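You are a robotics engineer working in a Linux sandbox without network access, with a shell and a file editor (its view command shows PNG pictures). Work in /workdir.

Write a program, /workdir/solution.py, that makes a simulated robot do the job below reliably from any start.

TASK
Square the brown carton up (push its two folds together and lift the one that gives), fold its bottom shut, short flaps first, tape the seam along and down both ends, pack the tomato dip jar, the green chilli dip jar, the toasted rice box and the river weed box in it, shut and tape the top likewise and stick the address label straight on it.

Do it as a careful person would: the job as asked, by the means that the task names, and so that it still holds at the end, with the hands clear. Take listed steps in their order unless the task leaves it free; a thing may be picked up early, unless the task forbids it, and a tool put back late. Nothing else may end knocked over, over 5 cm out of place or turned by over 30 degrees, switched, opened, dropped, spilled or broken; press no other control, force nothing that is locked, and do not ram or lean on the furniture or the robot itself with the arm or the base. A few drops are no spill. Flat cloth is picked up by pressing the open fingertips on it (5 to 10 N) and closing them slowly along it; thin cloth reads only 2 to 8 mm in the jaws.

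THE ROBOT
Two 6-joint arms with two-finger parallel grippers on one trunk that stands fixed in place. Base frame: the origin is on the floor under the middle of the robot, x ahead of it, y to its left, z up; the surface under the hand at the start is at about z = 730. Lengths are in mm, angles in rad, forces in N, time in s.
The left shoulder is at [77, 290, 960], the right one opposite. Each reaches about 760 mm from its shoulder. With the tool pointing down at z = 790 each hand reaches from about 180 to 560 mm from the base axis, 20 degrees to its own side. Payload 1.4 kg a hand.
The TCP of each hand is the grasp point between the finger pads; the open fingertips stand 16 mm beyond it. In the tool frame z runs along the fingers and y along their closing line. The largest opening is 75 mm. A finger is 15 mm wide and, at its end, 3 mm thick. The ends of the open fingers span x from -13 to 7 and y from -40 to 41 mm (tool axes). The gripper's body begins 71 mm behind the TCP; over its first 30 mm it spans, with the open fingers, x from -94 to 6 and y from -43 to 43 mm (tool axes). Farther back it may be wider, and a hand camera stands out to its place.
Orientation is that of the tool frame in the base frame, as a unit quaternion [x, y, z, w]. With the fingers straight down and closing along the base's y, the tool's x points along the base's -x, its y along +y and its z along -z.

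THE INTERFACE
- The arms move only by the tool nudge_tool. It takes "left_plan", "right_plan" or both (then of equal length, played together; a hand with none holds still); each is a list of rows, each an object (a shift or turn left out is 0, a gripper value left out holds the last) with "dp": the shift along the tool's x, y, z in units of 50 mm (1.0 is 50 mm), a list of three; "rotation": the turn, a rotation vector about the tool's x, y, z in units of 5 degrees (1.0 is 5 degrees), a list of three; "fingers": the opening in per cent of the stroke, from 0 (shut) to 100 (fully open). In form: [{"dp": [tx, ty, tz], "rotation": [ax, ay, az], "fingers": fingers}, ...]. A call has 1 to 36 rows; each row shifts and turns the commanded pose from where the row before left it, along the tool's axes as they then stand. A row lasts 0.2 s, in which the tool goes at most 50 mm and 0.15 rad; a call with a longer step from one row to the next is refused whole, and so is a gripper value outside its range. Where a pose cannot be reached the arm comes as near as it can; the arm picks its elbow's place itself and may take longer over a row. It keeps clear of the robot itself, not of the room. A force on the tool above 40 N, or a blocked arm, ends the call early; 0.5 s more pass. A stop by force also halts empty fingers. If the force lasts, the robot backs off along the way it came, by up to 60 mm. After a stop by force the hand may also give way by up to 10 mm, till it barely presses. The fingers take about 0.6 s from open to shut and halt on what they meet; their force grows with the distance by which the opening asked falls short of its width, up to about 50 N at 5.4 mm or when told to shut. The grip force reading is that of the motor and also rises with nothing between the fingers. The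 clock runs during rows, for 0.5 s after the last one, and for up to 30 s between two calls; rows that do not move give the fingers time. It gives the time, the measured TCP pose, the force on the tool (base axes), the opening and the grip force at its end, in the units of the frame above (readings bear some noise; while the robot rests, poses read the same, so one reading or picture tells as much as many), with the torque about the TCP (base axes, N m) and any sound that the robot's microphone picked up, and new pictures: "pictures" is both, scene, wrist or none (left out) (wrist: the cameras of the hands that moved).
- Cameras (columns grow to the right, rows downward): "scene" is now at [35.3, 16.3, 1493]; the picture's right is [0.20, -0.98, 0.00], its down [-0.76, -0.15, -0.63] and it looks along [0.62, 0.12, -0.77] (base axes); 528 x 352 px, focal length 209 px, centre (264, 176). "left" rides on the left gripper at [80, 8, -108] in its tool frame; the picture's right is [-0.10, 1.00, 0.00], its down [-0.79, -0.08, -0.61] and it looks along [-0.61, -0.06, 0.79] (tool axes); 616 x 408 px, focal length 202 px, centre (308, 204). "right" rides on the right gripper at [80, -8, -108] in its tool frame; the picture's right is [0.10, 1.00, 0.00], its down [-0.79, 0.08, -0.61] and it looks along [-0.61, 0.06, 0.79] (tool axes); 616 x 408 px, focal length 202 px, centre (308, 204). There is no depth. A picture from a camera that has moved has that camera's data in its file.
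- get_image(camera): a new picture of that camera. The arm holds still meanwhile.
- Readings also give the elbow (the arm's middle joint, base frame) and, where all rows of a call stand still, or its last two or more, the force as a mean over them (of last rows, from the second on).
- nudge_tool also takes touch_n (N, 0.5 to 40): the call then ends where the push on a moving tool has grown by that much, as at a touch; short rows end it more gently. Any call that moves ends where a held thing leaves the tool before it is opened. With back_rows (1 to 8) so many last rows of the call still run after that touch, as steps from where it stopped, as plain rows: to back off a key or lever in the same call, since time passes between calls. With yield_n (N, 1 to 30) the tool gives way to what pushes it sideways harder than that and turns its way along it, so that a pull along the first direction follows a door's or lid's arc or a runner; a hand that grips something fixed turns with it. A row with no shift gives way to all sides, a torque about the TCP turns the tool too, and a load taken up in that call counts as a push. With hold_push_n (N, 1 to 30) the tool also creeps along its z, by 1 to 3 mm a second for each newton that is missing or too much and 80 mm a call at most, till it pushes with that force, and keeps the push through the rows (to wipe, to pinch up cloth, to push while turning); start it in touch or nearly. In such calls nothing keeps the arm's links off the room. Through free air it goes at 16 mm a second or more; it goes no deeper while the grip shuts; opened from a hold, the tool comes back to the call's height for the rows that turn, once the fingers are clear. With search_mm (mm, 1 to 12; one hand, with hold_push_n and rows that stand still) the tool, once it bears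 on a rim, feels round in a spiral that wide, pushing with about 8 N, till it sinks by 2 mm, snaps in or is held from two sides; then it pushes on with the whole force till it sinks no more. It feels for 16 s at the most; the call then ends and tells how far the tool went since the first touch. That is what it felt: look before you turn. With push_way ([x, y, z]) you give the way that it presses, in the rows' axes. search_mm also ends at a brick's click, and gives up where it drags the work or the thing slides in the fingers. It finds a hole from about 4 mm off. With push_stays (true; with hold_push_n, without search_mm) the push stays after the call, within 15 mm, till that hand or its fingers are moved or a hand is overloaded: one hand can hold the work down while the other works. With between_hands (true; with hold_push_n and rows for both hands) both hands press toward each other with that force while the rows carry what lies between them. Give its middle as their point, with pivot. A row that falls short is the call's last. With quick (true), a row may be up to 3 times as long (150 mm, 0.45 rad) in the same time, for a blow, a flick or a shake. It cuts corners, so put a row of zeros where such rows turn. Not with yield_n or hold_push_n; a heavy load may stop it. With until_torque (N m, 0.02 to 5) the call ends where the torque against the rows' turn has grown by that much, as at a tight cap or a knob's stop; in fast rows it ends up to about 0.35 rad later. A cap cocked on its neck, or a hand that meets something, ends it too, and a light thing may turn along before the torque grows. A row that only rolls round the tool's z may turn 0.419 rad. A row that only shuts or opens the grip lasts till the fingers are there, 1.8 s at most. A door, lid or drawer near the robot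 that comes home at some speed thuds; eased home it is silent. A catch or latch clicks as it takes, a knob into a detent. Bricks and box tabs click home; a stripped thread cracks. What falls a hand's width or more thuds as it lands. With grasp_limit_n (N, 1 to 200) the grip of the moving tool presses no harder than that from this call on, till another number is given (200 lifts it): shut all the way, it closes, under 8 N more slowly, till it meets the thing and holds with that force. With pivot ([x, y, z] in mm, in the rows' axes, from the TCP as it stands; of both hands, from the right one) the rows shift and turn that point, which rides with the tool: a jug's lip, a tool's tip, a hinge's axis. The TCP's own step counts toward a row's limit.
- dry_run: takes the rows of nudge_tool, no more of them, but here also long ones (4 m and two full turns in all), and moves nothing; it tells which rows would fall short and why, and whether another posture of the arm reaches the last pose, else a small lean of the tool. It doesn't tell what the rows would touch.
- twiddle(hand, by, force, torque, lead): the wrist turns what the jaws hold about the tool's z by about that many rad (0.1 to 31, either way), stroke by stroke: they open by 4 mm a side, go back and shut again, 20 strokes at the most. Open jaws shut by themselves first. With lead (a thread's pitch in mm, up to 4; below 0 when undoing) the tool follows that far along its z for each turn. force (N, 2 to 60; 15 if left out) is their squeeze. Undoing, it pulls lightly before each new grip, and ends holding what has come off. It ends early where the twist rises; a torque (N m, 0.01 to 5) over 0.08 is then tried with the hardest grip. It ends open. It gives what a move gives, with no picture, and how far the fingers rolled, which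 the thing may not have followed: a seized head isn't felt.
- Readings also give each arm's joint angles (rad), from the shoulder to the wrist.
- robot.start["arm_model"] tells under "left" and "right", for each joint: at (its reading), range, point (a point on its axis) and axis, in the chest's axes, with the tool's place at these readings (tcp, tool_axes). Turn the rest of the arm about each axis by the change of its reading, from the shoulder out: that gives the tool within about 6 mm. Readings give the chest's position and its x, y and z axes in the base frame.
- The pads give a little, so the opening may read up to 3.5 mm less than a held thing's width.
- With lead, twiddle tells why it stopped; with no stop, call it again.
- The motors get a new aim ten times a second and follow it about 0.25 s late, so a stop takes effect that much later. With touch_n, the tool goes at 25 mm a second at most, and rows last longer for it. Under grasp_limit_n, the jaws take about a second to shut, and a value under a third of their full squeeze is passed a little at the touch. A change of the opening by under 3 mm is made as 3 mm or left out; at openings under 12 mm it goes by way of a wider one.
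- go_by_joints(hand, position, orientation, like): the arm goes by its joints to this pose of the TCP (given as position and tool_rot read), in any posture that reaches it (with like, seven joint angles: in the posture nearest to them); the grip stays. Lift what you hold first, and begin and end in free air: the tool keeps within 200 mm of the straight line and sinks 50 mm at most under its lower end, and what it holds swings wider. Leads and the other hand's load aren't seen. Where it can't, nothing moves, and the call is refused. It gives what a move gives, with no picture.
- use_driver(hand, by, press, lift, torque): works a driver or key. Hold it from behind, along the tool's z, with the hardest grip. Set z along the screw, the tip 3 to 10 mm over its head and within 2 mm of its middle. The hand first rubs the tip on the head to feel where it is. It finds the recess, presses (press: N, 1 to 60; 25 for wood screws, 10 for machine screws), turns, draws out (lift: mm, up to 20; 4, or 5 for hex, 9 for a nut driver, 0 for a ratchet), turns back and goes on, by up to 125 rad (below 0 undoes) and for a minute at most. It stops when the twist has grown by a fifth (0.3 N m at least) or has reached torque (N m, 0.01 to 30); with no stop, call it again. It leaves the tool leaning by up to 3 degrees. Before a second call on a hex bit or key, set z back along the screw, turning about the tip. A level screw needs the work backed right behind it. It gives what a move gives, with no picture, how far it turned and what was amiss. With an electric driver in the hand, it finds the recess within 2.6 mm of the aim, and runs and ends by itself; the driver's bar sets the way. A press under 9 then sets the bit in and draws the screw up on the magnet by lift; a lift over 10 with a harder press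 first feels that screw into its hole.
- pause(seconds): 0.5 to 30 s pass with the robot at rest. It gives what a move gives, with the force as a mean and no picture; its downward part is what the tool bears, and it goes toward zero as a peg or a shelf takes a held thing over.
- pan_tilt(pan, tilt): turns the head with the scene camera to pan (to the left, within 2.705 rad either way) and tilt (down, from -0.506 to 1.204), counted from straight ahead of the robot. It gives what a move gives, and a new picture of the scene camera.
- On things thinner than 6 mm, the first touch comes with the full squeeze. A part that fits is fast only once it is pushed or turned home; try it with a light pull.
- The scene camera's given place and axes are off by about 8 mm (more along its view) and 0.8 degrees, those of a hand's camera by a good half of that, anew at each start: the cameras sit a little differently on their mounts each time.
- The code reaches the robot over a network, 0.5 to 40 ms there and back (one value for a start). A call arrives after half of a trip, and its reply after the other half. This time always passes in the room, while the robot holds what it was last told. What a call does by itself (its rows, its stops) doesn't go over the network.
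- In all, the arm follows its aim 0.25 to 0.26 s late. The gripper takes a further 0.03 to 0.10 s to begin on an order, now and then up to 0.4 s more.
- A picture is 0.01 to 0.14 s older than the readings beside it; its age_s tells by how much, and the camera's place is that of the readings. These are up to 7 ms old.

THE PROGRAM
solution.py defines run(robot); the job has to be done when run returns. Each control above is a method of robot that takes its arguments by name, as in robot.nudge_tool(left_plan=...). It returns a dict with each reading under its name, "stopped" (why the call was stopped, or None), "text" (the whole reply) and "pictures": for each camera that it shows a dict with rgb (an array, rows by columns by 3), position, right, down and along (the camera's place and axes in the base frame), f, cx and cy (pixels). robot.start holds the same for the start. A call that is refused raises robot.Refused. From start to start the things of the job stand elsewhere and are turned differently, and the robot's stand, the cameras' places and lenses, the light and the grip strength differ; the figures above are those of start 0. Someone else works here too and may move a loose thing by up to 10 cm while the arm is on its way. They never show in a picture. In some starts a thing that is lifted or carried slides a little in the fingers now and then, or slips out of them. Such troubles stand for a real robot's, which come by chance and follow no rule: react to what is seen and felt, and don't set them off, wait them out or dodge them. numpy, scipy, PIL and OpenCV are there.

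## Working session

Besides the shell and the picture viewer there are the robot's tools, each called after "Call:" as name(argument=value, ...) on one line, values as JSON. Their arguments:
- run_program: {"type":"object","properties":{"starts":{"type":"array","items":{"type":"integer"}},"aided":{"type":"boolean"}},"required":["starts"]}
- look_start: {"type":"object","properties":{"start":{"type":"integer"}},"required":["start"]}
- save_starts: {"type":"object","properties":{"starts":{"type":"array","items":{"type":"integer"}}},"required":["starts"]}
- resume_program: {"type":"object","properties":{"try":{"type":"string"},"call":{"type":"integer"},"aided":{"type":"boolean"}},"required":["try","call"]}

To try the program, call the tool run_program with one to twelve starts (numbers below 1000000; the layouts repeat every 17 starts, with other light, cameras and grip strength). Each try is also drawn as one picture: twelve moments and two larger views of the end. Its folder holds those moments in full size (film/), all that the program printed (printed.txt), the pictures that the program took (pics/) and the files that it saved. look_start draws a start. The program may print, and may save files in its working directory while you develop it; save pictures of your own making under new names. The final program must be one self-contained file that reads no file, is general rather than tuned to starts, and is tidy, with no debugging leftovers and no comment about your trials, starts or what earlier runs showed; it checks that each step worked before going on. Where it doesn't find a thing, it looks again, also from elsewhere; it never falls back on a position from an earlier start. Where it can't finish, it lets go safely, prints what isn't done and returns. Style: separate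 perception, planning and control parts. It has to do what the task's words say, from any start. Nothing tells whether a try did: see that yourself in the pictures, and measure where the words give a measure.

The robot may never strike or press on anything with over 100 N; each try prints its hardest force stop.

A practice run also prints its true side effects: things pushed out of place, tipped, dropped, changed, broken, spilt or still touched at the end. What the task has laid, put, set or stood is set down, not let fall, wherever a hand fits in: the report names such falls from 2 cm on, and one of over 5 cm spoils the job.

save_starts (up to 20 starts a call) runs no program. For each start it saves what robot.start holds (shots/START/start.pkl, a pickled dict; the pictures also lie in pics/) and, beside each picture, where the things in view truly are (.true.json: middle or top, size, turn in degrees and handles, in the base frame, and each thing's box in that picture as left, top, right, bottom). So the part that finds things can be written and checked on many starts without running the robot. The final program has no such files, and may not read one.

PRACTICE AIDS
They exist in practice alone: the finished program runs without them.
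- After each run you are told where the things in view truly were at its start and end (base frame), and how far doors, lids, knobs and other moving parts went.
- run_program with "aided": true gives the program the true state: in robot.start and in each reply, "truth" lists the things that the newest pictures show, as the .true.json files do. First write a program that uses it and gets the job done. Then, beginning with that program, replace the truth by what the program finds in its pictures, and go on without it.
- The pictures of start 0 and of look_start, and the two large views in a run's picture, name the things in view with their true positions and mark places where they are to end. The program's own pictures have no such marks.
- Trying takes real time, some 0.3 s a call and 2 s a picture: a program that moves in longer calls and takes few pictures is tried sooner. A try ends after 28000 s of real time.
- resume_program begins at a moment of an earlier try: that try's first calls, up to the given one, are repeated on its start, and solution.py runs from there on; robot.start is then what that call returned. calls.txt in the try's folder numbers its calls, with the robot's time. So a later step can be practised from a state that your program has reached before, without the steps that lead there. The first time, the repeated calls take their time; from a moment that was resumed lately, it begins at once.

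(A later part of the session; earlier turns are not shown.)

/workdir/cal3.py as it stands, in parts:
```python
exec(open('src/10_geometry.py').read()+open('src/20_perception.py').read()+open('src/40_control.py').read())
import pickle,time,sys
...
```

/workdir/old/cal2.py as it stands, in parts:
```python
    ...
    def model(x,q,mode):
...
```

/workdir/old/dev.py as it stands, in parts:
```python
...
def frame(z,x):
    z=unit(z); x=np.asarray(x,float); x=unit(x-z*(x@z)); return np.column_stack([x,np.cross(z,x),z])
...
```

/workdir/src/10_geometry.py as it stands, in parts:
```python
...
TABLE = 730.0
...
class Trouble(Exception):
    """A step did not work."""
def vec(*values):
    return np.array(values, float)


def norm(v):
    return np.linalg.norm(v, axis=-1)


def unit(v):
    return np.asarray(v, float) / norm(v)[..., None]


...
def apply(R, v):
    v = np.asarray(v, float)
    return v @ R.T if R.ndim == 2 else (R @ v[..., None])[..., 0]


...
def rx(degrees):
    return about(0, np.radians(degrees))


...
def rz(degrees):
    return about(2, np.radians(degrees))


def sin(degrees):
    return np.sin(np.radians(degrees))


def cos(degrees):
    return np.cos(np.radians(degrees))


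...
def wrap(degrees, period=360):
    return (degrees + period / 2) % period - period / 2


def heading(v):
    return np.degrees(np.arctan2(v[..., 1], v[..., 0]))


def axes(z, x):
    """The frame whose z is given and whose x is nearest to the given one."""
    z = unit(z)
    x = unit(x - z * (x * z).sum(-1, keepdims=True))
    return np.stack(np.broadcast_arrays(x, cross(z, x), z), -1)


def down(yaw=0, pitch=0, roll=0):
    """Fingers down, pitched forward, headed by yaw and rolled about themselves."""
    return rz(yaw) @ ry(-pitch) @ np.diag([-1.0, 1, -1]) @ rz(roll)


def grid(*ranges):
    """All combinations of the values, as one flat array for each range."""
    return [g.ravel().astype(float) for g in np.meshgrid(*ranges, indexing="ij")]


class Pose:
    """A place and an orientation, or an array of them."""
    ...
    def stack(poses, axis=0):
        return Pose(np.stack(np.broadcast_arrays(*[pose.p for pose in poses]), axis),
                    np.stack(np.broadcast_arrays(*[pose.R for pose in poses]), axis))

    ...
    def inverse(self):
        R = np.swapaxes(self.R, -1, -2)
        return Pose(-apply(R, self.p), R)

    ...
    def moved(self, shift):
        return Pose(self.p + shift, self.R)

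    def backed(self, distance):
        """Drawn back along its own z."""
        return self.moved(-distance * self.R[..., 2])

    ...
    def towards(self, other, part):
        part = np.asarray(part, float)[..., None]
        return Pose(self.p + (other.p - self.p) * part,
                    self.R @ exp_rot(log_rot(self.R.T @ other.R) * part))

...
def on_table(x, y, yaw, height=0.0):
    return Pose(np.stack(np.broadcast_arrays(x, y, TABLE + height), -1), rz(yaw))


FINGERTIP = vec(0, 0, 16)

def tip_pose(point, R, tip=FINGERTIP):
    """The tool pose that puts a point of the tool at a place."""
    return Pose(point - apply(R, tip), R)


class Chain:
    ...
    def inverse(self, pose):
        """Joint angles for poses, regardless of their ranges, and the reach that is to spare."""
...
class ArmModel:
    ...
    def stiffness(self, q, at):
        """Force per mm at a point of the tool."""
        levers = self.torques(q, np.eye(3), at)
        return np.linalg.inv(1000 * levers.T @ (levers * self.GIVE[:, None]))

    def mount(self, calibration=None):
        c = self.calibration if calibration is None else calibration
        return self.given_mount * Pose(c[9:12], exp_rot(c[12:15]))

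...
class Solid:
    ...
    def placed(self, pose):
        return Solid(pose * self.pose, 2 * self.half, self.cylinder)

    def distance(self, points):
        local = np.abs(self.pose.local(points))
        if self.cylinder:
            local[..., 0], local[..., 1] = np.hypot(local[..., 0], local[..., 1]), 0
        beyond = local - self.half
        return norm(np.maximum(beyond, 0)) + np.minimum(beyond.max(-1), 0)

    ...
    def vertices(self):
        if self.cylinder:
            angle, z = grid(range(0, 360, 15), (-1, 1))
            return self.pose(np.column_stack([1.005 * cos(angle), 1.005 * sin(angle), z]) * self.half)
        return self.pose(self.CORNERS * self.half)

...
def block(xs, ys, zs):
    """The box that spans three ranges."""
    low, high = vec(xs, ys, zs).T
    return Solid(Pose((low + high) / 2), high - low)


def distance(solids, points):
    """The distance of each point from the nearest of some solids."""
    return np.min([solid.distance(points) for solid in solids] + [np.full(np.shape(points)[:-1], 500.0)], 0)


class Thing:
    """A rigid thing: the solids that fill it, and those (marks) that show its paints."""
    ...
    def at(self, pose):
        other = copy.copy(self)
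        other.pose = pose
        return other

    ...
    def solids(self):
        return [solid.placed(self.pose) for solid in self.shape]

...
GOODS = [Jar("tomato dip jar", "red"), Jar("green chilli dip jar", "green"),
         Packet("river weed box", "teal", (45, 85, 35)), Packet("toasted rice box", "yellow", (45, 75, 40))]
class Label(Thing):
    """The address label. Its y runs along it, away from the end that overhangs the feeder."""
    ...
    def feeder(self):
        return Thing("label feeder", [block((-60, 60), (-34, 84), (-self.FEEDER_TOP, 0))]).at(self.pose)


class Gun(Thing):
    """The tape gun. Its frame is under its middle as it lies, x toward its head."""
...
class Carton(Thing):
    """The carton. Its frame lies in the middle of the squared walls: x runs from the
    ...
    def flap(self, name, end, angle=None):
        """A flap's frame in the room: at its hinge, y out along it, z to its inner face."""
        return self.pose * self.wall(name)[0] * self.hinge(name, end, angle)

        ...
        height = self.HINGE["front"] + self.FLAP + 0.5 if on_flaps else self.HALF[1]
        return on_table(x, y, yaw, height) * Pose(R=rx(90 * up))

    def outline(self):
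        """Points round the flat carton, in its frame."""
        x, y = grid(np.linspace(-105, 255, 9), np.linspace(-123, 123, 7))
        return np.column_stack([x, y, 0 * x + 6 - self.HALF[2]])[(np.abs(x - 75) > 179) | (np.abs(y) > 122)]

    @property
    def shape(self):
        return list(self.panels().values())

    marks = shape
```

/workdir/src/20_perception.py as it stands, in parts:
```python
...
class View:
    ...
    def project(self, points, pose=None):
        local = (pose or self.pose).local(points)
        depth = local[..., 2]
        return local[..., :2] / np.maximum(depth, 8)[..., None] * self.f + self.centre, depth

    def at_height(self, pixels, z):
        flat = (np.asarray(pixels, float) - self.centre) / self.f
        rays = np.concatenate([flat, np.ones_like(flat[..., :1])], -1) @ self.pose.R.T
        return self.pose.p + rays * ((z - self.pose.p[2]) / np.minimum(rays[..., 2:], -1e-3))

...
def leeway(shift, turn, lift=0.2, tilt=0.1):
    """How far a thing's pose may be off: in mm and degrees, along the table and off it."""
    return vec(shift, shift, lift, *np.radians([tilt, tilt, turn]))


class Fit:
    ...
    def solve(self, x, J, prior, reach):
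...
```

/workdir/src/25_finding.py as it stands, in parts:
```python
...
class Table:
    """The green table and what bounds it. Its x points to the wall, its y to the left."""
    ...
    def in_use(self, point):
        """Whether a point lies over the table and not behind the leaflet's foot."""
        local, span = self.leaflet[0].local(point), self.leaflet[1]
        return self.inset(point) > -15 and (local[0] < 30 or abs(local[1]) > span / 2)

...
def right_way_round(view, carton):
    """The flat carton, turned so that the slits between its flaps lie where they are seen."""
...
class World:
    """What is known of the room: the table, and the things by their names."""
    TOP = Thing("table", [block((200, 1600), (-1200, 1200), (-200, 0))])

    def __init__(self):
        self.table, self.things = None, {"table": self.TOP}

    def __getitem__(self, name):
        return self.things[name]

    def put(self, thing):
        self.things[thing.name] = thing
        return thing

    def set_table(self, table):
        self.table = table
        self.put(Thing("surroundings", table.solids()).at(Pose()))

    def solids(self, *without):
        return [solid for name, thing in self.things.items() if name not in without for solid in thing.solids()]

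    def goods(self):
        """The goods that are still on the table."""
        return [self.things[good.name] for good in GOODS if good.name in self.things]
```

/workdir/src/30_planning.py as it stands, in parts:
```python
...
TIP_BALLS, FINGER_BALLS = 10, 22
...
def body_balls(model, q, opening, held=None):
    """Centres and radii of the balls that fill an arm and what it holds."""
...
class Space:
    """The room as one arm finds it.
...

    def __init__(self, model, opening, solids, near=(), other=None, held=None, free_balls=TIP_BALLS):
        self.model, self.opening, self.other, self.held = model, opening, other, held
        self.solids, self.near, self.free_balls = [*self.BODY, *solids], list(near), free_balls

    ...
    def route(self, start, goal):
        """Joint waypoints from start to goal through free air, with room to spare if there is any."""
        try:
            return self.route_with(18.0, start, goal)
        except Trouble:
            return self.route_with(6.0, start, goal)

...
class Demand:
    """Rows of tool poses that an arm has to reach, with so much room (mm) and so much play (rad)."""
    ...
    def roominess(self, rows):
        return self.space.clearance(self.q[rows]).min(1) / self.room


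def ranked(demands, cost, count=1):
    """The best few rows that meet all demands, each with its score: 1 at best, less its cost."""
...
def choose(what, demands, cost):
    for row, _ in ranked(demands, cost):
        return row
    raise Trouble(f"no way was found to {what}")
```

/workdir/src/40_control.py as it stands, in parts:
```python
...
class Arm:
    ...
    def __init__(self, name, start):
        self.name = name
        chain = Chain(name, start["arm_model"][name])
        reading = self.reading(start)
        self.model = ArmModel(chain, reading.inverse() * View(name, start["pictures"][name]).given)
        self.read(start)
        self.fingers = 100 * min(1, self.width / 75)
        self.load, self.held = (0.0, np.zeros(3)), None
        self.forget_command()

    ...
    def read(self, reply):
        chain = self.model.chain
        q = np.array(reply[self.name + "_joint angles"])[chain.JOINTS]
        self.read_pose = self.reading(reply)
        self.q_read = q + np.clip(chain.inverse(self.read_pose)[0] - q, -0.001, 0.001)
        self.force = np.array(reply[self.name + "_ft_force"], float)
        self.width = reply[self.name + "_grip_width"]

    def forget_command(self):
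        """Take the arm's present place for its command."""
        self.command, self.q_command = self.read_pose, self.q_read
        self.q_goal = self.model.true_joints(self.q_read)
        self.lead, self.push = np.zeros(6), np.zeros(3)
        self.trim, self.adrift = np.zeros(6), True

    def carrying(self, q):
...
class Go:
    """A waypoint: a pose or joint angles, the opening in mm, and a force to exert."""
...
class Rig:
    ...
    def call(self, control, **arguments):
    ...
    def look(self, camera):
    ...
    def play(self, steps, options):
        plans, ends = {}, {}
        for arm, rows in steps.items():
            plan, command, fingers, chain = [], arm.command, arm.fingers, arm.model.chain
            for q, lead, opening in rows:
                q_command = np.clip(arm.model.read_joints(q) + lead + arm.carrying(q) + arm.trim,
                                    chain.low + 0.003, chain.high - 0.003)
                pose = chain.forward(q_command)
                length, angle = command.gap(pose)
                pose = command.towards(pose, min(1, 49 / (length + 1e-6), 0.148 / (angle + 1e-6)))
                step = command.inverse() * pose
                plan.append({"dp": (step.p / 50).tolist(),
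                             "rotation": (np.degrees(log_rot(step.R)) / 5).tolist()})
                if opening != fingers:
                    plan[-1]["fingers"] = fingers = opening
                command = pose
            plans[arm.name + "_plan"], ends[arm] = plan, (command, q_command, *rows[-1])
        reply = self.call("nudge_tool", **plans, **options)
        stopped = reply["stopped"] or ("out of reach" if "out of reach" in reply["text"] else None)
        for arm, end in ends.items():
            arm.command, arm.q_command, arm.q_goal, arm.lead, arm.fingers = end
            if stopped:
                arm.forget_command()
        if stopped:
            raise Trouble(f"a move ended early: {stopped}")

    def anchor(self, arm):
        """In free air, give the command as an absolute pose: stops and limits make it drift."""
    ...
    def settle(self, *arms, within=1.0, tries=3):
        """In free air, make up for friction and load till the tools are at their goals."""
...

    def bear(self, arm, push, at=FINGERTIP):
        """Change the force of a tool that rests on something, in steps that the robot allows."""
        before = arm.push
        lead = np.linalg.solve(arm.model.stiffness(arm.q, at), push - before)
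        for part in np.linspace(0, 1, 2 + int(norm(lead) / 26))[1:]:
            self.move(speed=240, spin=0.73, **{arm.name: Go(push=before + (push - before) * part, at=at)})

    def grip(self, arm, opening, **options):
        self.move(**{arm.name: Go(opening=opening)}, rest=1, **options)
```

```bash
cd /workdir && python - <<'E'
def sub(f,a,b):
    s=open(f).read(); assert s.count(a)==1,(f,a,s.count(a)); open(f,'w').write(s.replace(a,b))
sub('src/25_finding.py','block((200, 1600)','block((100, 1600)')
c='src/40_control.py'
sub(c,'''        self.trim, self.adrift = np.zeros(6), True
''','''        self.trim, self.adrift, self.told_fingers = np.zeros(6), True, None
''')
sub(c,"plan, command, fingers, chain = [], arm.command, arm.fingers, arm.model.chain","plan, command, fingers, chain = [], arm.command, arm.told_fingers, arm.model.chain")
sub(c,'''arm.lead, arm.fingers = end
''','''arm.lead, arm.fingers = end
            arm.told_fingers = arm.fingers
''')
sub(c,'''    @property
    def lag(self):''','''    @property
    def opening(self):
        """The opening that the fingers have, or will have."""
        return max(self.width, 0.75 * self.fingers)

    def balls(self, poses=None, opening=None):
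        """The balls that fill the arm at its goal, or at each of some poses."""
        q = self.q_goal if poses is None else self.model.inverse(Pose.stack(poses))[0]
        return body_balls(self.model, q, self.opening if opening is None else opening, self.held)

    def error(self, at=FINGERTIP):
        """The force that would bring a point of the tool to its goal."""
        return self.model.stiffness(self.q, at) @ (self.goal(at) - self.pose(at))

    def bearable(self, push, at=FINGERTIP):
        """A force, cut to what the arm can exert without being taken for blocked."""
        return push * min(1, 76 / (norm(np.linalg.solve(self.model.stiffness(self.q, at), push)) + 1e-6))

    @property
    def lag(self):''')
s=open(c).read(); a=s.index('    def bear(self'); b=s.index('    def grip(self')
s=s[:a]+'''    def bear(self, **legs):
        """Change the forces of tools that rest on something, in steps that the robot allows."""
        arms = {self.arms[name]: leg for name, leg in legs.items()}
        before = {arm: arm.push for arm in arms}
        lead = max(norm(np.linalg.solve(arm.model.stiffness(arm.q, leg.at), leg.push - arm.push))
                   for arm, leg in arms.items())
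        for part in np.linspace(0, 1, 2 + int(lead / 26))[1:]:
            self.move(speed=120, **{arm.name: Go(leg.to, leg.opening, before[arm] + (leg.push - before[arm]) * part, leg.at)
                                    for arm, leg in arms.items()})

'''+s[b:]
open(c,'w').write(s)
sub('src/10_geometry.py','''def tip_pose(''','''def finger_outline():
    """Points on the four long edges of the shut fingers, in the tool's frame; the tip's corners first."""
    z, back, side = grid(range(16, -40, -2), (0, 1), (1, -1))
    x = np.where(back, np.interp(-z, (-16, 0, 20, 35, 45), (-13, -22, -42, -62, -94)), 6.5)
    return np.column_stack([x, side * np.interp(-z, (-16, 20, 55), (3, 10, 25)), z])


FINGER = finger_outline()


def foremost(R, way):
    """The corner of the shut fingertips that leads along a way."""
    return FINGER[np.argmax(apply(np.swapaxes(R, -1, -2), way) @ FINGER[:4].T, -1)]


def tip_pose(''')
E
cat > src/35_plans.py <<'E'


class Touch:
    """A fingertip on a point of a thing. The point is in the thing's frame, the tool's R in the room's."""

    def __init__(self, point, R, tip):
        self.point, self.R, self.tip = point, R, tip

    def pose(self, frame, shift=0):
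        return tip_pose(frame(self.point) + shift, self.R, self.tip)


class Hold:
    """A grip on a thing: the tool's pose in the thing's frame, and the opening and the length of the way in."""

    def __init__(self, arm, pose, opening, way_in):
        self.arm, self.pose, self.opening, self.way_in = arm, pose, opening, way_in

    def hover(self, frame):
        return (frame * self.pose).backed(self.way_in)


def aims(arm, point, pitches, swings=range(-45, 46, 15), rolls=range(-120, 121, 20)):
    """Orientations of a tool near a point, counted from the plane that the arm works in."""
    pitch, swing, roll = grid(pitches, swings, rolls)
    return down(heading(point - arm.model.chain.base), pitch) @ rx(swing) @ rz(roll)


def slipperiness(R, way):
    """A cost for pushing along a way with the fingers' smooth back edge."""
    return 4 * np.maximum(0, -0.05 - apply(np.swapaxes(R, -1, -2), way)[..., 0])


def slide(start, goal, part, haste=1.0):
    """Poses part of the way along the table from a start to goals. Haste lets the shift outrun the turn."""
    turn = wrap(heading(goal.R[..., 0]) - heading(start.R[:, 0]))
    return Pose(start.p + (goal.p - start.p) * np.minimum(1, part * haste)[..., None], rz(part * turn) @ start.R)


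class Planner:
    """Chooses places for things, and ways for the hands that are within reach and free."""
    PARKS = {"left": Pose((230, 430, 1000), down(20, 20)), "right": Pose((130, -560, 1000), down(-70, 20))}

    def __init__(self, world, left, right):
        self.world, self.left, self.right = world, left, right

    def other(self, arm):
        return self.left if arm is self.right else self.right

    def space(self, arm, opening=None, put=(), touch=(), skip=(), other="as it is", **options):
        """An arm's room, with some things put elsewhere, some to be touched and some left out."""
        things = {**self.world.things, **{thing.name: thing for thing in put}}
        left_out = [*skip, *[thing.name for thing in touch]]
        return Space(arm.model, arm.opening if opening is None else opening,
                     [solid for name, thing in things.items() if name not in left_out for solid in thing.solids()],
                     [solid for thing in touch for solid in thing.solids()],
                     self.other(arm).balls() if isinstance(other, str) else other, arm.held, **options)

    def lookouts(self, arm, point, count, distances, room):
        """Postures from which a hand's camera sees a point, as unlike each other as can be."""
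        random, n = np.random.default_rng(0), 1500 + 400 * count
        eye = point + unit(np.column_stack([random.uniform(-1.3, 0.4, n), random.uniform(-1.3, 1.3, n), np.ones(n)])
                           ) * random.uniform(*distances, (n, 1))
        R = axes(point - eye, vec(1, 0.01, 0.02)) @ rz(random.uniform(0, 360, n)) @ rx(-random.uniform(10, 28, n))
        demand = Demand(self.space(arm), [Pose(eye, R) * arm.model.mount().inverse()], room, 0.15)
        q = demand.q[demand.suppleness >= 1, 0][demand.roominess(demand.suppleness >= 1) >= 1]
        if not len(q):
            raise Trouble("no place to look from was found")
        weights = vec(1.5, 1.5, 1.5, 1, 1, 0.6)
        picks = [np.argmin(norm((q - (arm.q_goal if count == 1 else q.mean(0))) * weights))]
        while len(picks) < count:
            picks.append(np.argmax(norm((q[:, None] - q[picks]) * weights).min(1)))
        return list(q[picks])

    def press(self, arm, point, frames, space):
        """A shut fingertip that presses down on a point of a thing, in each of the thing's frames."""
        R = aims(arm, frames[0](point), range(0, 81, 10))
        touch = Touch(point, R, foremost(R, -Z))
        poses = [touch.pose(frames[0], 30 * Z)] + [touch.pose(frame) for frame in frames]
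        cost = 0.8 * (1 + R[:, 2, 2]) + slipperiness(R, -Z)
        return [(Touch(point, R[row], touch.tip[row]), score) for row, score in ranked([Demand(space, poses, 10)], cost)]

    # ---------------------------------------------------------------- places for the carton

    def work_place(self):
        """Where the carton stands for the work: x runs along it to the right, y away from the robot."""
        x, y, yaw = grid(range(400, 580, 10), range(-260, -80, 10), (-46, -52, -58))
        places = on_table(x, y, yaw)[:, None]
        foot = places(np.column_stack(grid((-108, 0, 108), (-78, 78), (20,))))
        sweep = places(np.column_stack(grid((-140, 0, 140), (-90, 50, 190), (20,))))
        fixed = self.world.solids("table", "carton", *[good.name for good in GOODS])
        cost = np.hypot(x - 480, y + 160) + np.abs(yaw + 52) * 2
        cost += 4 * np.maximum(0, 15 - self.world.table.inset(foot).min(1))
        cost += 2 * np.maximum(0, 25 - distance(fixed, sweep).min(1))
        return places[np.argmin(cost), 0]

    @staticmethod
    def work_room(place):
        """The room that goods have to leave free round the standing carton."""
        return [block((-215, 215), (-100, 100), (0, 200)).placed(place), block((-150, 150), (0, 200), (0, 200)).placed(place)]

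    @staticmethod
    def flat_frame(carton_pose):
        """The frame on the table under the flat carton's middle."""
        return carton_pose.moved(75 * carton_pose.R[..., 0] + (TABLE - carton_pose.p[..., 2:]) * Z)

    @staticmethod
    def squaring_room(start, goal, haste):
        """The room that the flat carton sweeps on its way, and that the left hand needs beside it."""
        sweep = [block((-186, 186), (-129, 129), (0, 200)).placed(slide(start, goal, np.array(part), haste))
                 for part in np.linspace(0.1, 1, 10)]
        return sweep * bool(start.gap(goal)[0] + start.gap(goal)[1] > 0.01) + [
            block((-275, -170), (-45, 115), (0, 200)).placed(goal)]

    @staticmethod
    def fold_tool(frame, side, pitch, x, z):
        """Shut fingers that lean against the left (-1) or the right (1) fold."""
        return frame * tip_pose(np.stack(np.broadcast_arrays(x, 0.0, z), -1),
                                rx(pitch) @ axes(vec(-side * sin(24), 0, -cos(24)), -Y))

    def fold_demands(self, frames, pitch_left, pitch_right, skip):
        spaces = [self.space(arm, 0, touch=[World.TOP], skip=skip, other=None, free_balls=FINGER_BALLS)
                  for arm in (self.left, self.right)]
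        lefts = [self.fold_tool(frames, -1, pitch_left, x, z) for x, z in ((-200, 2), (-180, 2), (-225, 50))]
        rights = [self.fold_tool(frames, 1, pitch_right, x, z) for x, z in ((200, 2), (135, 110), (10, 150), (10, 60))]
        return [Demand(spaces[0], lefts, 10, 0.15), Demand(spaces[1], rights, 10, 0.15)]

    def fold_pitches(self, frame):
        """How far each hand pitches forward to square the carton where it lies, or None if it cannot."""
        pitch_left, pitch_right = grid((0, 8, 16), (0, 8, 16))
        demands = self.fold_demands(frame, pitch_left, pitch_right, ["carton"])
        if self.world.table.inset(frame(vec((-205, -30, 0), (205, -30, 0)))).min() > 0:
            for row, score in ranked(demands, (pitch_left + pitch_right) / 100):
                if score > 0.25:
                    return pitch_left[row], pitch_right[row]
        return None

    def squaring_place(self):
        """The flat frame at which to square the carton, and the haste of the way there."""
        carton, goods = self.world["carton"], self.world.goods()
        start = self.flat_frame(carton.pose)
        x, y, yaw, haste, pitch = grid(range(360, 541, 20), range(-280, -59, 20), range(-120, -59, 10), (1, 3), (0, 8))
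        goals = on_table(x, y, yaw)
        outline = start.local(carton.pose(carton.outline()))
        fixed = self.world.solids("table", "carton", *[good.name for good in goods])
        room, crowded = np.full(len(x), 50.0), np.zeros((len(x), len(goods)))
        for part in np.linspace(0.125, 1, 8):
            frames = slide(start, goals, part, haste)[:, None]
            room = np.minimum(room, distance(fixed, frames(outline)).min(1) - min(15, 100 * part - 15))
            local = frames.local(vec(*[good.pose.p for good in goods]).reshape(-1, 3))
            crowded = np.maximum(crowded, block((-186, 186), (-129, 129), (-9, 9)).distance(local) < 32)
        crowded = np.maximum(crowded, block((-275, -170), (-45, 115), (-9, 9)).distance(local) < 32)
        inset = self.world.table.inset(goals[:, None](vec((-205, -50, 0), (205, -50, 0)))).min(1)
        length, angle = start.gap(goals)
        cost = length / 600 + angle / 4 + 0.2 * crowded.sum(1) + pitch / 60 + np.abs(yaw + 90) / 200 + haste / 100
        cost += np.maximum(0, -room) / 10 + np.maximum(0, 25 - inset) / 25
        demands = self.fold_demands(goals, pitch, 0 * pitch, ["carton", *[good.name for good in goods]])
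        for demand in demands:
            demand.room = 22
        row = choose("square the carton", demands, cost)
        return goals[row], haste[row]

    def carton_drag(self, start, goal):
        """A fingertip of each hand on the flat carton, to drag it from one flat frame to another."""
        frames = [slide(start, goal, np.array(part)) for part in (0, 0.5, 1)]
        carton, best = self.world["carton"], []
        points = np.column_stack(grid(range(-140, 141, 35), (-80, -40, 0, 40, 80), (8,)))
        places = np.array([frame(points) for frame in frames])
        points, places = (array[..., self.world.table.inset(places).min(0) > 20, :] for array in (points, places))
        first, second = (index.astype(int) for index in grid(range(len(points)), range(len(points))))
        reach = [norm((places - arm.model.chain.base)[..., :2]).max(0) for arm in (self.left, self.right)]
        cost = np.abs(norm(points[first] - points[second]) - 190) + 0.5 * norm(points[first] + points[second])
        cost += 0.5 * np.maximum(0, reach[0][first] - 480) + 0.5 * np.maximum(0, reach[1][second] - 480)
        cost += np.maximum(0, 140 - (places[:, first, 1] - places[:, second, 1]).min(0))
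        for i in np.argsort(cost)[:6]:
            room = {"touch": [World.TOP], "skip": [carton.name], "free_balls": FINGER_BALLS}
            for right, merit in self.press(self.right, points[second[i]], frames, self.space(self.right, 0, other=None, **room)):
                balls = self.right.balls([right.pose(frame) for frame in frames[:1] + frames], 0)
                for left, score in self.press(self.left, points[first[i]], frames, self.space(self.left, 0, other=balls, **room)):
                    best.append((min(merit, score) - cost[i] / 300, {self.left: left, self.right: right}))
        if not best:
            raise Trouble("no way was found to drag the carton")
        return max(best, key=lambda pair: pair[0])[1]

    # ---------------------------------------------------------------- holding the carton by a flap

    @staticmethod
    def flap_grips(along, slant, flip, depth=53.0):
        """Tool poses in a flap's frame, with the fingers astride it and pointing at its hinge but for a slant."""
        return Pose(np.stack(np.broadcast_arrays(along, depth, 0.0), -1), rz(slant) @ axes(-Y, X) @ rz(flip))

    @staticmethod
    def upending(carton, goal, part):
        """The carton on its way from lying to standing, with its lowest edge just clear of the table."""
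        pose = carton.pose.towards(goal, part)
        ends = [carton.HALF[1] if carton.flaps["front", end] > 45 else 123.5 for end in Carton.ENDS]
        lowest = pose(np.column_stack(grid((-108, 108), (-ends[0], ends[1]), (-78, 78))))[:, 2].min()
        return pose.moved((TABLE + min(25, 100 * part) - lowest) * Z)

    def upend(self, end, goal):
        """How the left hand takes the lying carton by its upper long flap to stand it with that end up.

        Returns the wall, the hold in the flap's frame, and the flap's bend at the start."""
        carton, arm = self.world["carton"], self.left
        wall = max(("front", "back"), key=lambda name: carton.flap(name, end, 0).p[2])
        along, slant, flip, bend = grid(range(-45, 46, 15), range(-70, 71, 10), (0, 180), (-12, -20, -28, -35))
        grips = self.flap_grips(along, slant, flip)
        rest = carton.flaps[wall, end]
        entry = Pose((carton.flap(wall, end) * grips).p, (carton.flap(wall, end, np.minimum(bend, rest)) * grips).R)
        way = [carton.at(self.upending(carton, goal, part)).flap(wall, end, np.minimum(bend, rest) * max(0, 1 - 3 * part))
               * grips for part in (0, 0.17, 0.33, 0.67, 1)]
        final = carton.at(goal).flap(wall, end, 0) * grips
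        row = choose("stand the carton up", [
            Demand(self.space(arm, 70, other=None), [entry.backed(back) for back in (55, 25, 0)], 8, 0.2),
            Demand(self.space(arm, 26, skip=[carton.name], other=None), way + [final, final.backed(60)], 15, 0.2)],
            -bend / 120 + np.abs(along) / 300 + np.abs(slant) / 500)
        return wall, Hold(arm, grips[row], 70, 55), min(bend[row], rest)

    # ---------------------------------------------------------------- the goods

    @staticmethod
    def good_grips(good):
        """Tool poses in a good's frame, and what each costs."""
        height = 2 * good.shape[0].half[2]
        if isinstance(good, Jar):
            yaw, pitch = grid(range(0, 360, 15), (-30, -20, -10, 0, 15, 30, 45, 55, 62))
            along = 0 * yaw
        else:
            yaw, pitch, along = grid((90, 270), (-30, -20, -10, 0, 15, 30, 40, 48, 55), (-24, -12, 0, 12, 24))
        place = np.stack([0 * yaw, along, height - 4 + 0 * yaw], -1)
        return Pose(place, down(yaw, pitch)), np.abs(pitch) / 150 + np.abs(along) / 120

    def picks(self, good, arm, count):
        """The best few holds of a hand on a good, each with its score."""
        grips, cost = self.good_grips(good)
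        poses, found = good.pose * grips, []
        for opening, penalty in ((75, 0), (2 * good.shape[0].half[0] + 12, 0.1)):
            demand = Demand(self.space(arm, opening, skip=[good.name], other=None),
                            [poses.backed(70), poses.backed(35), poses, poses.moved(30 * Z)], 10, 0.2)
            found += [(Hold(arm, grips[row], opening, 70), score) for row, score in ranked([demand], cost + penalty, count)]
        return sorted(found, key=lambda pair: -pair[1])[:count]

    def free_spots(self, good, rooms):
        """Poses on the table for a good, clear of all else and of some rooms, and what each costs."""
        table = self.world.table
        x, y, yaw = grid(np.arange(50 - table.half[0], table.half[0], 25), np.arange(table.half[1] - 50, -table.half[1], -25),
                         (0,) if isinstance(good, Jar) else (0,))
        points = table.pose(np.column_stack([x, y, 0 * x + 5]))
        radius = norm(good.shape[0].half[:2]) if isinstance(good, Packet) else 28
        gap = np.minimum(distance(self.world.solids("table", good.name), points) - 16, distance(rooms, points)) - radius
        keep = (gap > 0) & (table.inset(points) > radius + 8)
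        return points[keep] - 5 * Z, norm(points[keep] - good.pose.p) / 800 + np.maximum(0, 20 - gap[keep]) / 80

    def move_away(self, good, rooms):
        """A hold on a good and a pose for it outside some rooms, or None if no hand can take it."""
        points, costs = self.free_spots(good, rooms)
        spot, turn = grid(range(len(points)), range(-90, 91, 15))
        spot, best = spot.astype(int), []
        goals = Pose(points[spot], rz(turn) @ good.pose.R)
        for arm in (self.left, self.right):
            for hold, merit in self.picks(good, arm, 5):
                poses = goals * hold.pose
                demand = Demand(self.space(arm, hold.opening, skip=[good.name], other=None),
                                [poses.moved(30 * Z), poses, poses.backed(60)], 15, 0.3)
                best += [(score + merit, hold, goals[row]) for row, score in ranked([demand], costs[spot] + np.abs(turn) / 900)]
        return max(best, key=lambda option: option[0])[1:] if best else None
E
cat > src/45_eyes.py <<'E'


class Eyes:
    """Takes pictures and keeps the world up to date with them."""
    HEAD = ((-0.25, 0.95), (0.3, 0.85), (-0.8, 1.0))

    def __init__(self, rig, world):
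        self.rig, self.world = rig, world

    def screened(self, views, name):
        for view in views:
            view.screens = self.world.solids("table", "surroundings", "label feeder", name)
        return views

    def allowed(self, name):
        """A test for places at which a thing of that name may be."""
        others = self.world.solids("table", "surroundings", "carton", name)
        return lambda point: self.world.table.in_use(point) and (
            name == "address label" or distance(others, vec(*point[:2], TABLE + 20)) > 0)

    def search(self, view, thing):
        fit = search(self.screened([view], thing.name)[0], thing, self.allowed(thing.name))
        return fit and fit.thing

    def fit(self, views, thing, spread=leeway(10, 6), reach=20):
        """The thing near where it is thought to be, or None."""
        fit = Fit(self.screened(views, thing.name), thing, spread, reach)
        return fit if fit.quality > 0.6 and fit.count > 10 else None

    def find(self, thing, *arms, spread=leeway(10, 6)):
        """A thing as some hands' cameras and the scene camera show it now, or None."""
        views = [self.rig.look(arm.name) for arm in arms]
        fit = self.fit(views, thing, spread) if views and not isinstance(thing, Carton) else None
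        if fit is None or fit.count < 25:
            views.append(self.rig.look("scene"))
            fit = self.fit(views, thing, spread)
        for view in views[::-1] * (fit is None):
            guess = self.search(view, thing)
            fit = guess and self.fit(views, guess, spread)
            if fit:
                break
        return fit and self.world.put(fit.thing)

    def find_table(self):
        """Find the table and what can be seen on it. Returns the picture."""
        for pan, tilt in self.HEAD:
            self.rig.call("pan_tilt", pan=pan, tilt=tilt)
            view = self.rig.look("scene")
            try:
                self.world.set_table(Table(view))
            except Trouble:
                continue
            for kind in (Carton(), Gun(), Label(), *GOODS):
                self.discover(view, kind)
            return view
        raise Trouble("the table was not found")

    def discover(self, view, kind):
        thing = self.search(view, kind)
        if isinstance(thing, Carton):
            thing = right_way_round(view, thing)
        if isinstance(thing, Label):
            thing = thing.at(thing.pose * Pose(R=rz(180 * (thing.pose.R[:, 1] @ self.world.table.pose.R[:, 0] < 0))))
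            self.world.put(thing.feeder())
        return thing and self.world.put(thing)

    def calibrate(self, first, views):
        """Calibrate with the things that stayed put from a first scene picture to now. False if the carton did not."""
        last, things = self.rig.look("scene"), []
        for name in ("carton", "tape gun", "address label", *[good.name for good in GOODS]):
            fit = name in self.world.things and self.fit([last], self.world[name])
            if fit and norm(fit.change[:2]) < 6 and abs(fit.change[5]) < 0.15:
                things.append(self.world[name])
            elif name == "carton":
                return False
        views, before = [first, *views], first.pose
        first.screens = []
        if len(self.rig.calibration.fit(views, things[:1], 18)) < 0.6 * len(views):
            return False
        for thing in things[1:]:
            thing.pose = Pose(first.at_height(first.project(thing.pose.p, before)[0], thing.pose.p[2]), thing.pose.R)
        for doubt in (5, 2):
            self.rig.calibration.fit(views, things, doubt)
        if "address label" in self.world.things:
            self.world.put(self.world["address label"].feeder())
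        for arm in self.rig.arms.values():
            arm.forget_command()
        return True
E
cat > src/50_hands.py <<'E'


class Hands:
    """The moves that all steps are made of."""

    def __init__(self, rig):
        self.rig, self.left, self.right = rig, rig.left, rig.right
        self.world = World()
        self.eyes, self.plan = Eyes(rig, self.world), Planner(self.world, rig.left, rig.right)

    def move(self, arm, way, **options):
        self.rig.move(**{arm.name: way}, **options)

    def move_all(self, ways, **options):
        self.rig.move(**{arm.name: way for arm, way in ways.items()}, **options)

    def go(self, arm, to, opening=None, **room):
        """Take a hand through free air to a pose or a posture."""
        q = to if isinstance(to, np.ndarray) else arm.model.inverse(to)[0]
        widest = arm.opening if opening is None else max(opening, arm.opening)
        if np.abs(q - arm.q_goal).max() < 0.01 and opening is None:
            return
        way = self.plan.space(arm, widest, **room).route(arm.q_goal, q)
        self.move(arm, [Go(posture, opening) for posture in way], speed=230, spin=0.7)
        if arm.adrift or np.abs(arm.q_goal - arm.q + arm.trim).max() > 0.02 or arm.trim.any():
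            self.rig.anchor(arm)

    def park(self, *arms):
        for arm in arms or (self.left, self.right):
            self.go(arm, Planner.PARKS[arm.name])

    def locate(self, thing, *arms, **options):
        """A thing as it is now. If it is not seen, the hands make way and then look for it themselves."""
        seen = self.eyes.find(thing, *arms, **options)
        idle = [arm for arm in (self.right, self.left) if not arm.busy]
        if not seen and idle:
            self.park(*idle)
            seen = self.eyes.find(thing, **options)
        for arm in idle * (not seen):
            for q in self.plan.lookouts(arm, thing.pose.p, 2, (220, 380), 30):
                self.go(arm, q)
                seen = seen or self.eyes.find(thing, arm, **options)
            self.park(arm)
            if seen:
                break
        if not seen:
            raise Trouble(f"the {thing.name} was not found")
        return seen

    def approach(self, name, plan, **options):
        """Bring hands to their places before a thing, anew if it is then seen elsewhere.

        The plan takes the thing and gives what was chosen, and a function that gives for
        the thing a waypoint for each hand. Returns the thing and what was chosen."""
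        for _ in range(4):
            thing = self.world[name]
            chosen, hover = plan(thing)
            legs = hover(thing)
            self.park(*[self.plan.other(arm) for arm in legs if len(legs) == 1 and not self.plan.other(arm).busy] or [None])
            for arm, leg in legs.items():
                self.go(arm, leg.to, leg.opening)
            goals = [arm.q_goal for arm in legs]
            seen = self.locate(thing, *legs, **options)
            length, angle = thing.pose.gap(seen.pose)
            if length < 14 and angle < 0.14 and all(arm.q_goal is q for arm, q in zip(legs, goals)):
                self.move_all(hover(seen), speed=80)
                self.rig.settle(*legs)
                return seen, chosen
        raise Trouble(f"the {name} does not stay in its place")

    def drag(self, start, goal, touches, force):
        """Press fingertips on a thing that they hover over, and lead its frame from a start to a goal."""
        def legs(frame, height, pushes):
            return {arm.name: Go(touch.pose(frame, height * Z), push=pushes[arm], at=touch.tip) for arm, touch in touches.items()}
        weight = {arm: -force * Z for arm in touches}
        self.rig.move(**legs(start, 0, {arm: 0 * Z for arm in touches}), speed=50)
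        self.rig.bear(**legs(start, 0, weight))
        count = 1 + int(max(norm(goal(touch.point) - start(touch.point)) for touch in touches.values()) / 30)
        frames = [slide(start, goal, part) for part in np.linspace(0, 1, count + 1)]
        friction = dict.fromkeys(touches, 0.4 * force)
        for before, after in zip(frames, frames[1:]):
            ways = {arm: unit(after(touch.point) - before(touch.point) + 1e-6 * X) for arm, touch in touches.items()}
            self.rig.move(**legs(after, 0, {arm: weight[arm] + friction[arm] * ways[arm] for arm in touches}), speed=80)
            for arm, touch in touches.items():
                friction[arm] = np.clip(friction[arm] + 0.7 * arm.error(touch.tip) @ ways[arm], 0, force)
        self.rig.bear(**{arm.name: Go(arm.pose, push=0 * Z, at=touch.tip) for arm, touch in touches.items()})
        self.move_all({arm: arm.goal.moved(30 * Z) for arm in touches})

    def grasp(self, thing, hold):
        """Close in on a thing that the hand hovers before, and grip it."""
        arm, pose = hold.arm, thing.pose * hold.pose
        self.move(arm, pose.backed(20), speed=110)
        self.rig.settle(arm, within=1.5, tries=1)
        self.move(arm, pose, speed=60)
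        self.rig.grip(arm, 0)

    def pick(self, good, hold):
        arm = hold.arm
        self.grasp(good, hold)
        if abs(arm.width - 2 * good.shape[0].half[0] + 4) > 9:
            self.release(hold)
            raise Trouble(f"the grip missed the {good.name}")
        hold = Hold(arm, good.pose.inverse() * arm.pose, hold.opening, hold.way_in)
        arm.holds, arm.held = (good, hold), good.balls(arm.pose)
        del self.world.things[good.name]
        self.move(arm, arm.pose.moved(30 * Z), speed=80)
        return hold

    def set_down(self, good, hold, goal, height=30):
        """Carry a good to a pose and let it go there."""
        arm, pose = hold.arm, goal * hold.pose
        self.go(arm, pose.moved(height * Z))
        self.rig.settle(arm, within=1.5)
        self.move(arm, pose.moved(-3 * Z), speed=50)
        self.release(hold)
        return self.world.put(good.at(goal))

    def release(self, hold):
        arm = hold.arm
        self.rig.grip(arm, hold.opening)
        arm.holds, arm.held, arm.load = None, None, (0.0, np.zeros(3))
        self.move(arm, arm.goal.backed(hold.way_in), speed=110)
E
cat > src/60_job.py <<'E'


# ======================================================================
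# The job
# ======================================================================

class Job(Hands):
    """The steps of the job. Each can be begun anew after trouble."""

    def __init__(self, rig):
        super().__init__(rig)
        self.place = self.gun_home = None

    @property
    def carton(self):
        return self.world["carton"]

    def survey(self):
        """Find everything, and calibrate the arms and the cameras on it."""
        self.world.put(Thing("surroundings", [block((100, 900), (-900, 900), (0, 90)),
                                              block((690, 900), (-900, 900), (0, 400))]))
        self.park()
        first, views = self.eyes.find_table(), []
        if "carton" not in self.world.things:
            self.seek(Carton())
        for arm in (self.right, self.left):
            postures = self.plan.lookouts(arm, Planner.flat_frame(self.carton.pose).p, 11, (250, 400), 50)
            while postures:
                q = postures.pop(int(np.argmin([np.abs(q - arm.q_goal).max() for q in postures])))
                try:
                    self.go(arm, q, 0)
                except Trouble:
                    continue
                views.append(self.rig.look(arm.name))
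            self.park(arm)
        if not self.eyes.calibrate(first, views):
            raise Trouble("the cameras could not be calibrated")
        view = self.rig.look("scene")
        for kind in (Gun(), Label(), *GOODS):
            if kind.name not in self.world.things:
                self.seek(kind)
            elif not self.eyes.fit([view], self.world[kind.name], leeway(2, 2), 8):
                self.locate(self.world[kind.name])
        self.gun_home, self.place = self.world["tape gun"].pose, self.plan.work_place()

    def seek(self, kind):
        """Look all over the table, with both hands' cameras, for a thing that has not been seen yet."""
        for arm, side in ((self.left, 1), (self.right, -1)):
            for q in self.plan.lookouts(arm, self.world.table.pose((-100, 200 * side, 0)), 3, (280, 420), 50):
                self.go(arm, q)
                if self.eyes.discover(self.rig.look(arm.name), kind):
                    return self.park(arm)
            self.park(arm)
        raise Trouble(f"the {kind.name} was not found")

    # ---------------------------------------------------------------- making room

    def clear(self, rooms, more_rooms=()):
        """Take the goods out of some rooms, to places that are outside further ones too."""
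        for _ in range(10):
            inside = [good for good in self.world.goods() if distance(rooms, good.solids()[0].vertices()).min() < 2]
            if not inside:
                return
            movable = [good for good in inside if self.plan.move_away(good, [*rooms, *more_rooms])]
            if movable:
                self.move_away(movable[0].name, [*rooms, *more_rooms])
            else:
                self.pull_near(inside[0].name)
        raise Trouble("the table could not be cleared")

    def move_away(self, name, rooms):
        def plan(good):
            chosen = self.plan.move_away(good, rooms)
            if not chosen:
                raise Trouble(f"no way was found to move the {name}")
            hold = chosen[0]
            return chosen, lambda good: {hold.arm: Go(hold.hover(good.pose), hold.opening)}
        good, (hold, goal) = self.approach(name, plan)
        hold = self.pick(good, hold)
        self.locate(self.set_down(good, hold, goal), hold.arm)

    def pull_near(self, name):
        raise Trouble("pull")

    def make_room(self):
        """Drag the flat carton to where both hands can square it, with the goods out of their way."""
        work_room = Planner.work_room(self.place)
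        self.locate(self.carton)
        if not self.plan.fold_pitches(Planner.flat_frame(self.carton.pose)):
            goal, haste = self.plan.squaring_place()
            self.clear(Planner.squaring_room(Planner.flat_frame(self.carton.pose), goal, haste), work_room)
            for _ in range(8):
                if self.plan.fold_pitches(Planner.flat_frame(self.carton.pose)):
                    break
                self.drag_carton(goal, haste)
            else:
                raise Trouble("the flat carton could not be brought to its place")
        here = Planner.flat_frame(self.carton.pose)
        self.clear(work_room, Planner.squaring_room(here, here, 1))

    def drag_carton(self, goal, haste):
        def plan(carton):
            start = Planner.flat_frame(carton.pose)
            length, angle = start.gap(goal)
            end = slide(start, goal, np.minimum(1, min(0.65 / (angle + 1e-3), 1 / haste if length > 40 else 1)), haste)
            touches = self.plan.carton_drag(start, end)
            return (touches, end), lambda carton: {
                arm: Go(touch.pose(Planner.flat_frame(carton.pose), 30 * Z), 0) for arm, touch in touches.items()}
        carton, (touches, end) = self.approach("carton", plan)
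        self.drag(Planner.flat_frame(carton.pose), end, touches, 4.0)
        self.locate(carton.at(end * Planner.flat_frame(carton.pose).inverse() * carton.pose), self.left, self.right)
E
python - <<'E'
def sub(f,a,b):
    s=open(f).read(); assert s.count(a)==1,(f,a,s.count(a)); open(f,'w').write(s.replace(a,b))
c='src/40_control.py'
sub(c,"self.load, self.held = (0.0, np.zeros(3)), None","self.load, self.held, self.holds = (0.0, np.zeros(3)), None, None")
sub(c,'''    @property
    def opening(self):''','''    @property
    def busy(self):
        return self.holds is not None or bool(self.push.any())

    @property
    def opening(self):''')
h='src/50_hands.py'
sub(h,'''        for arm in arms or (self.left, self.right):
''','''        for arm in arms:
''')
sub(h,'''            self.park(*[self.plan.other(arm) for arm in legs if len(legs) == 1 and not self.plan.other(arm).busy] or [None])
''','''            self.park(*[arm for arm in (self.left, self.right) if arm not in legs and not arm.busy])
''')
sub('src/60_job.py',"        self.park()\n","        self.park(self.left, self.right)\n")
E
```

```text
(no output)
```

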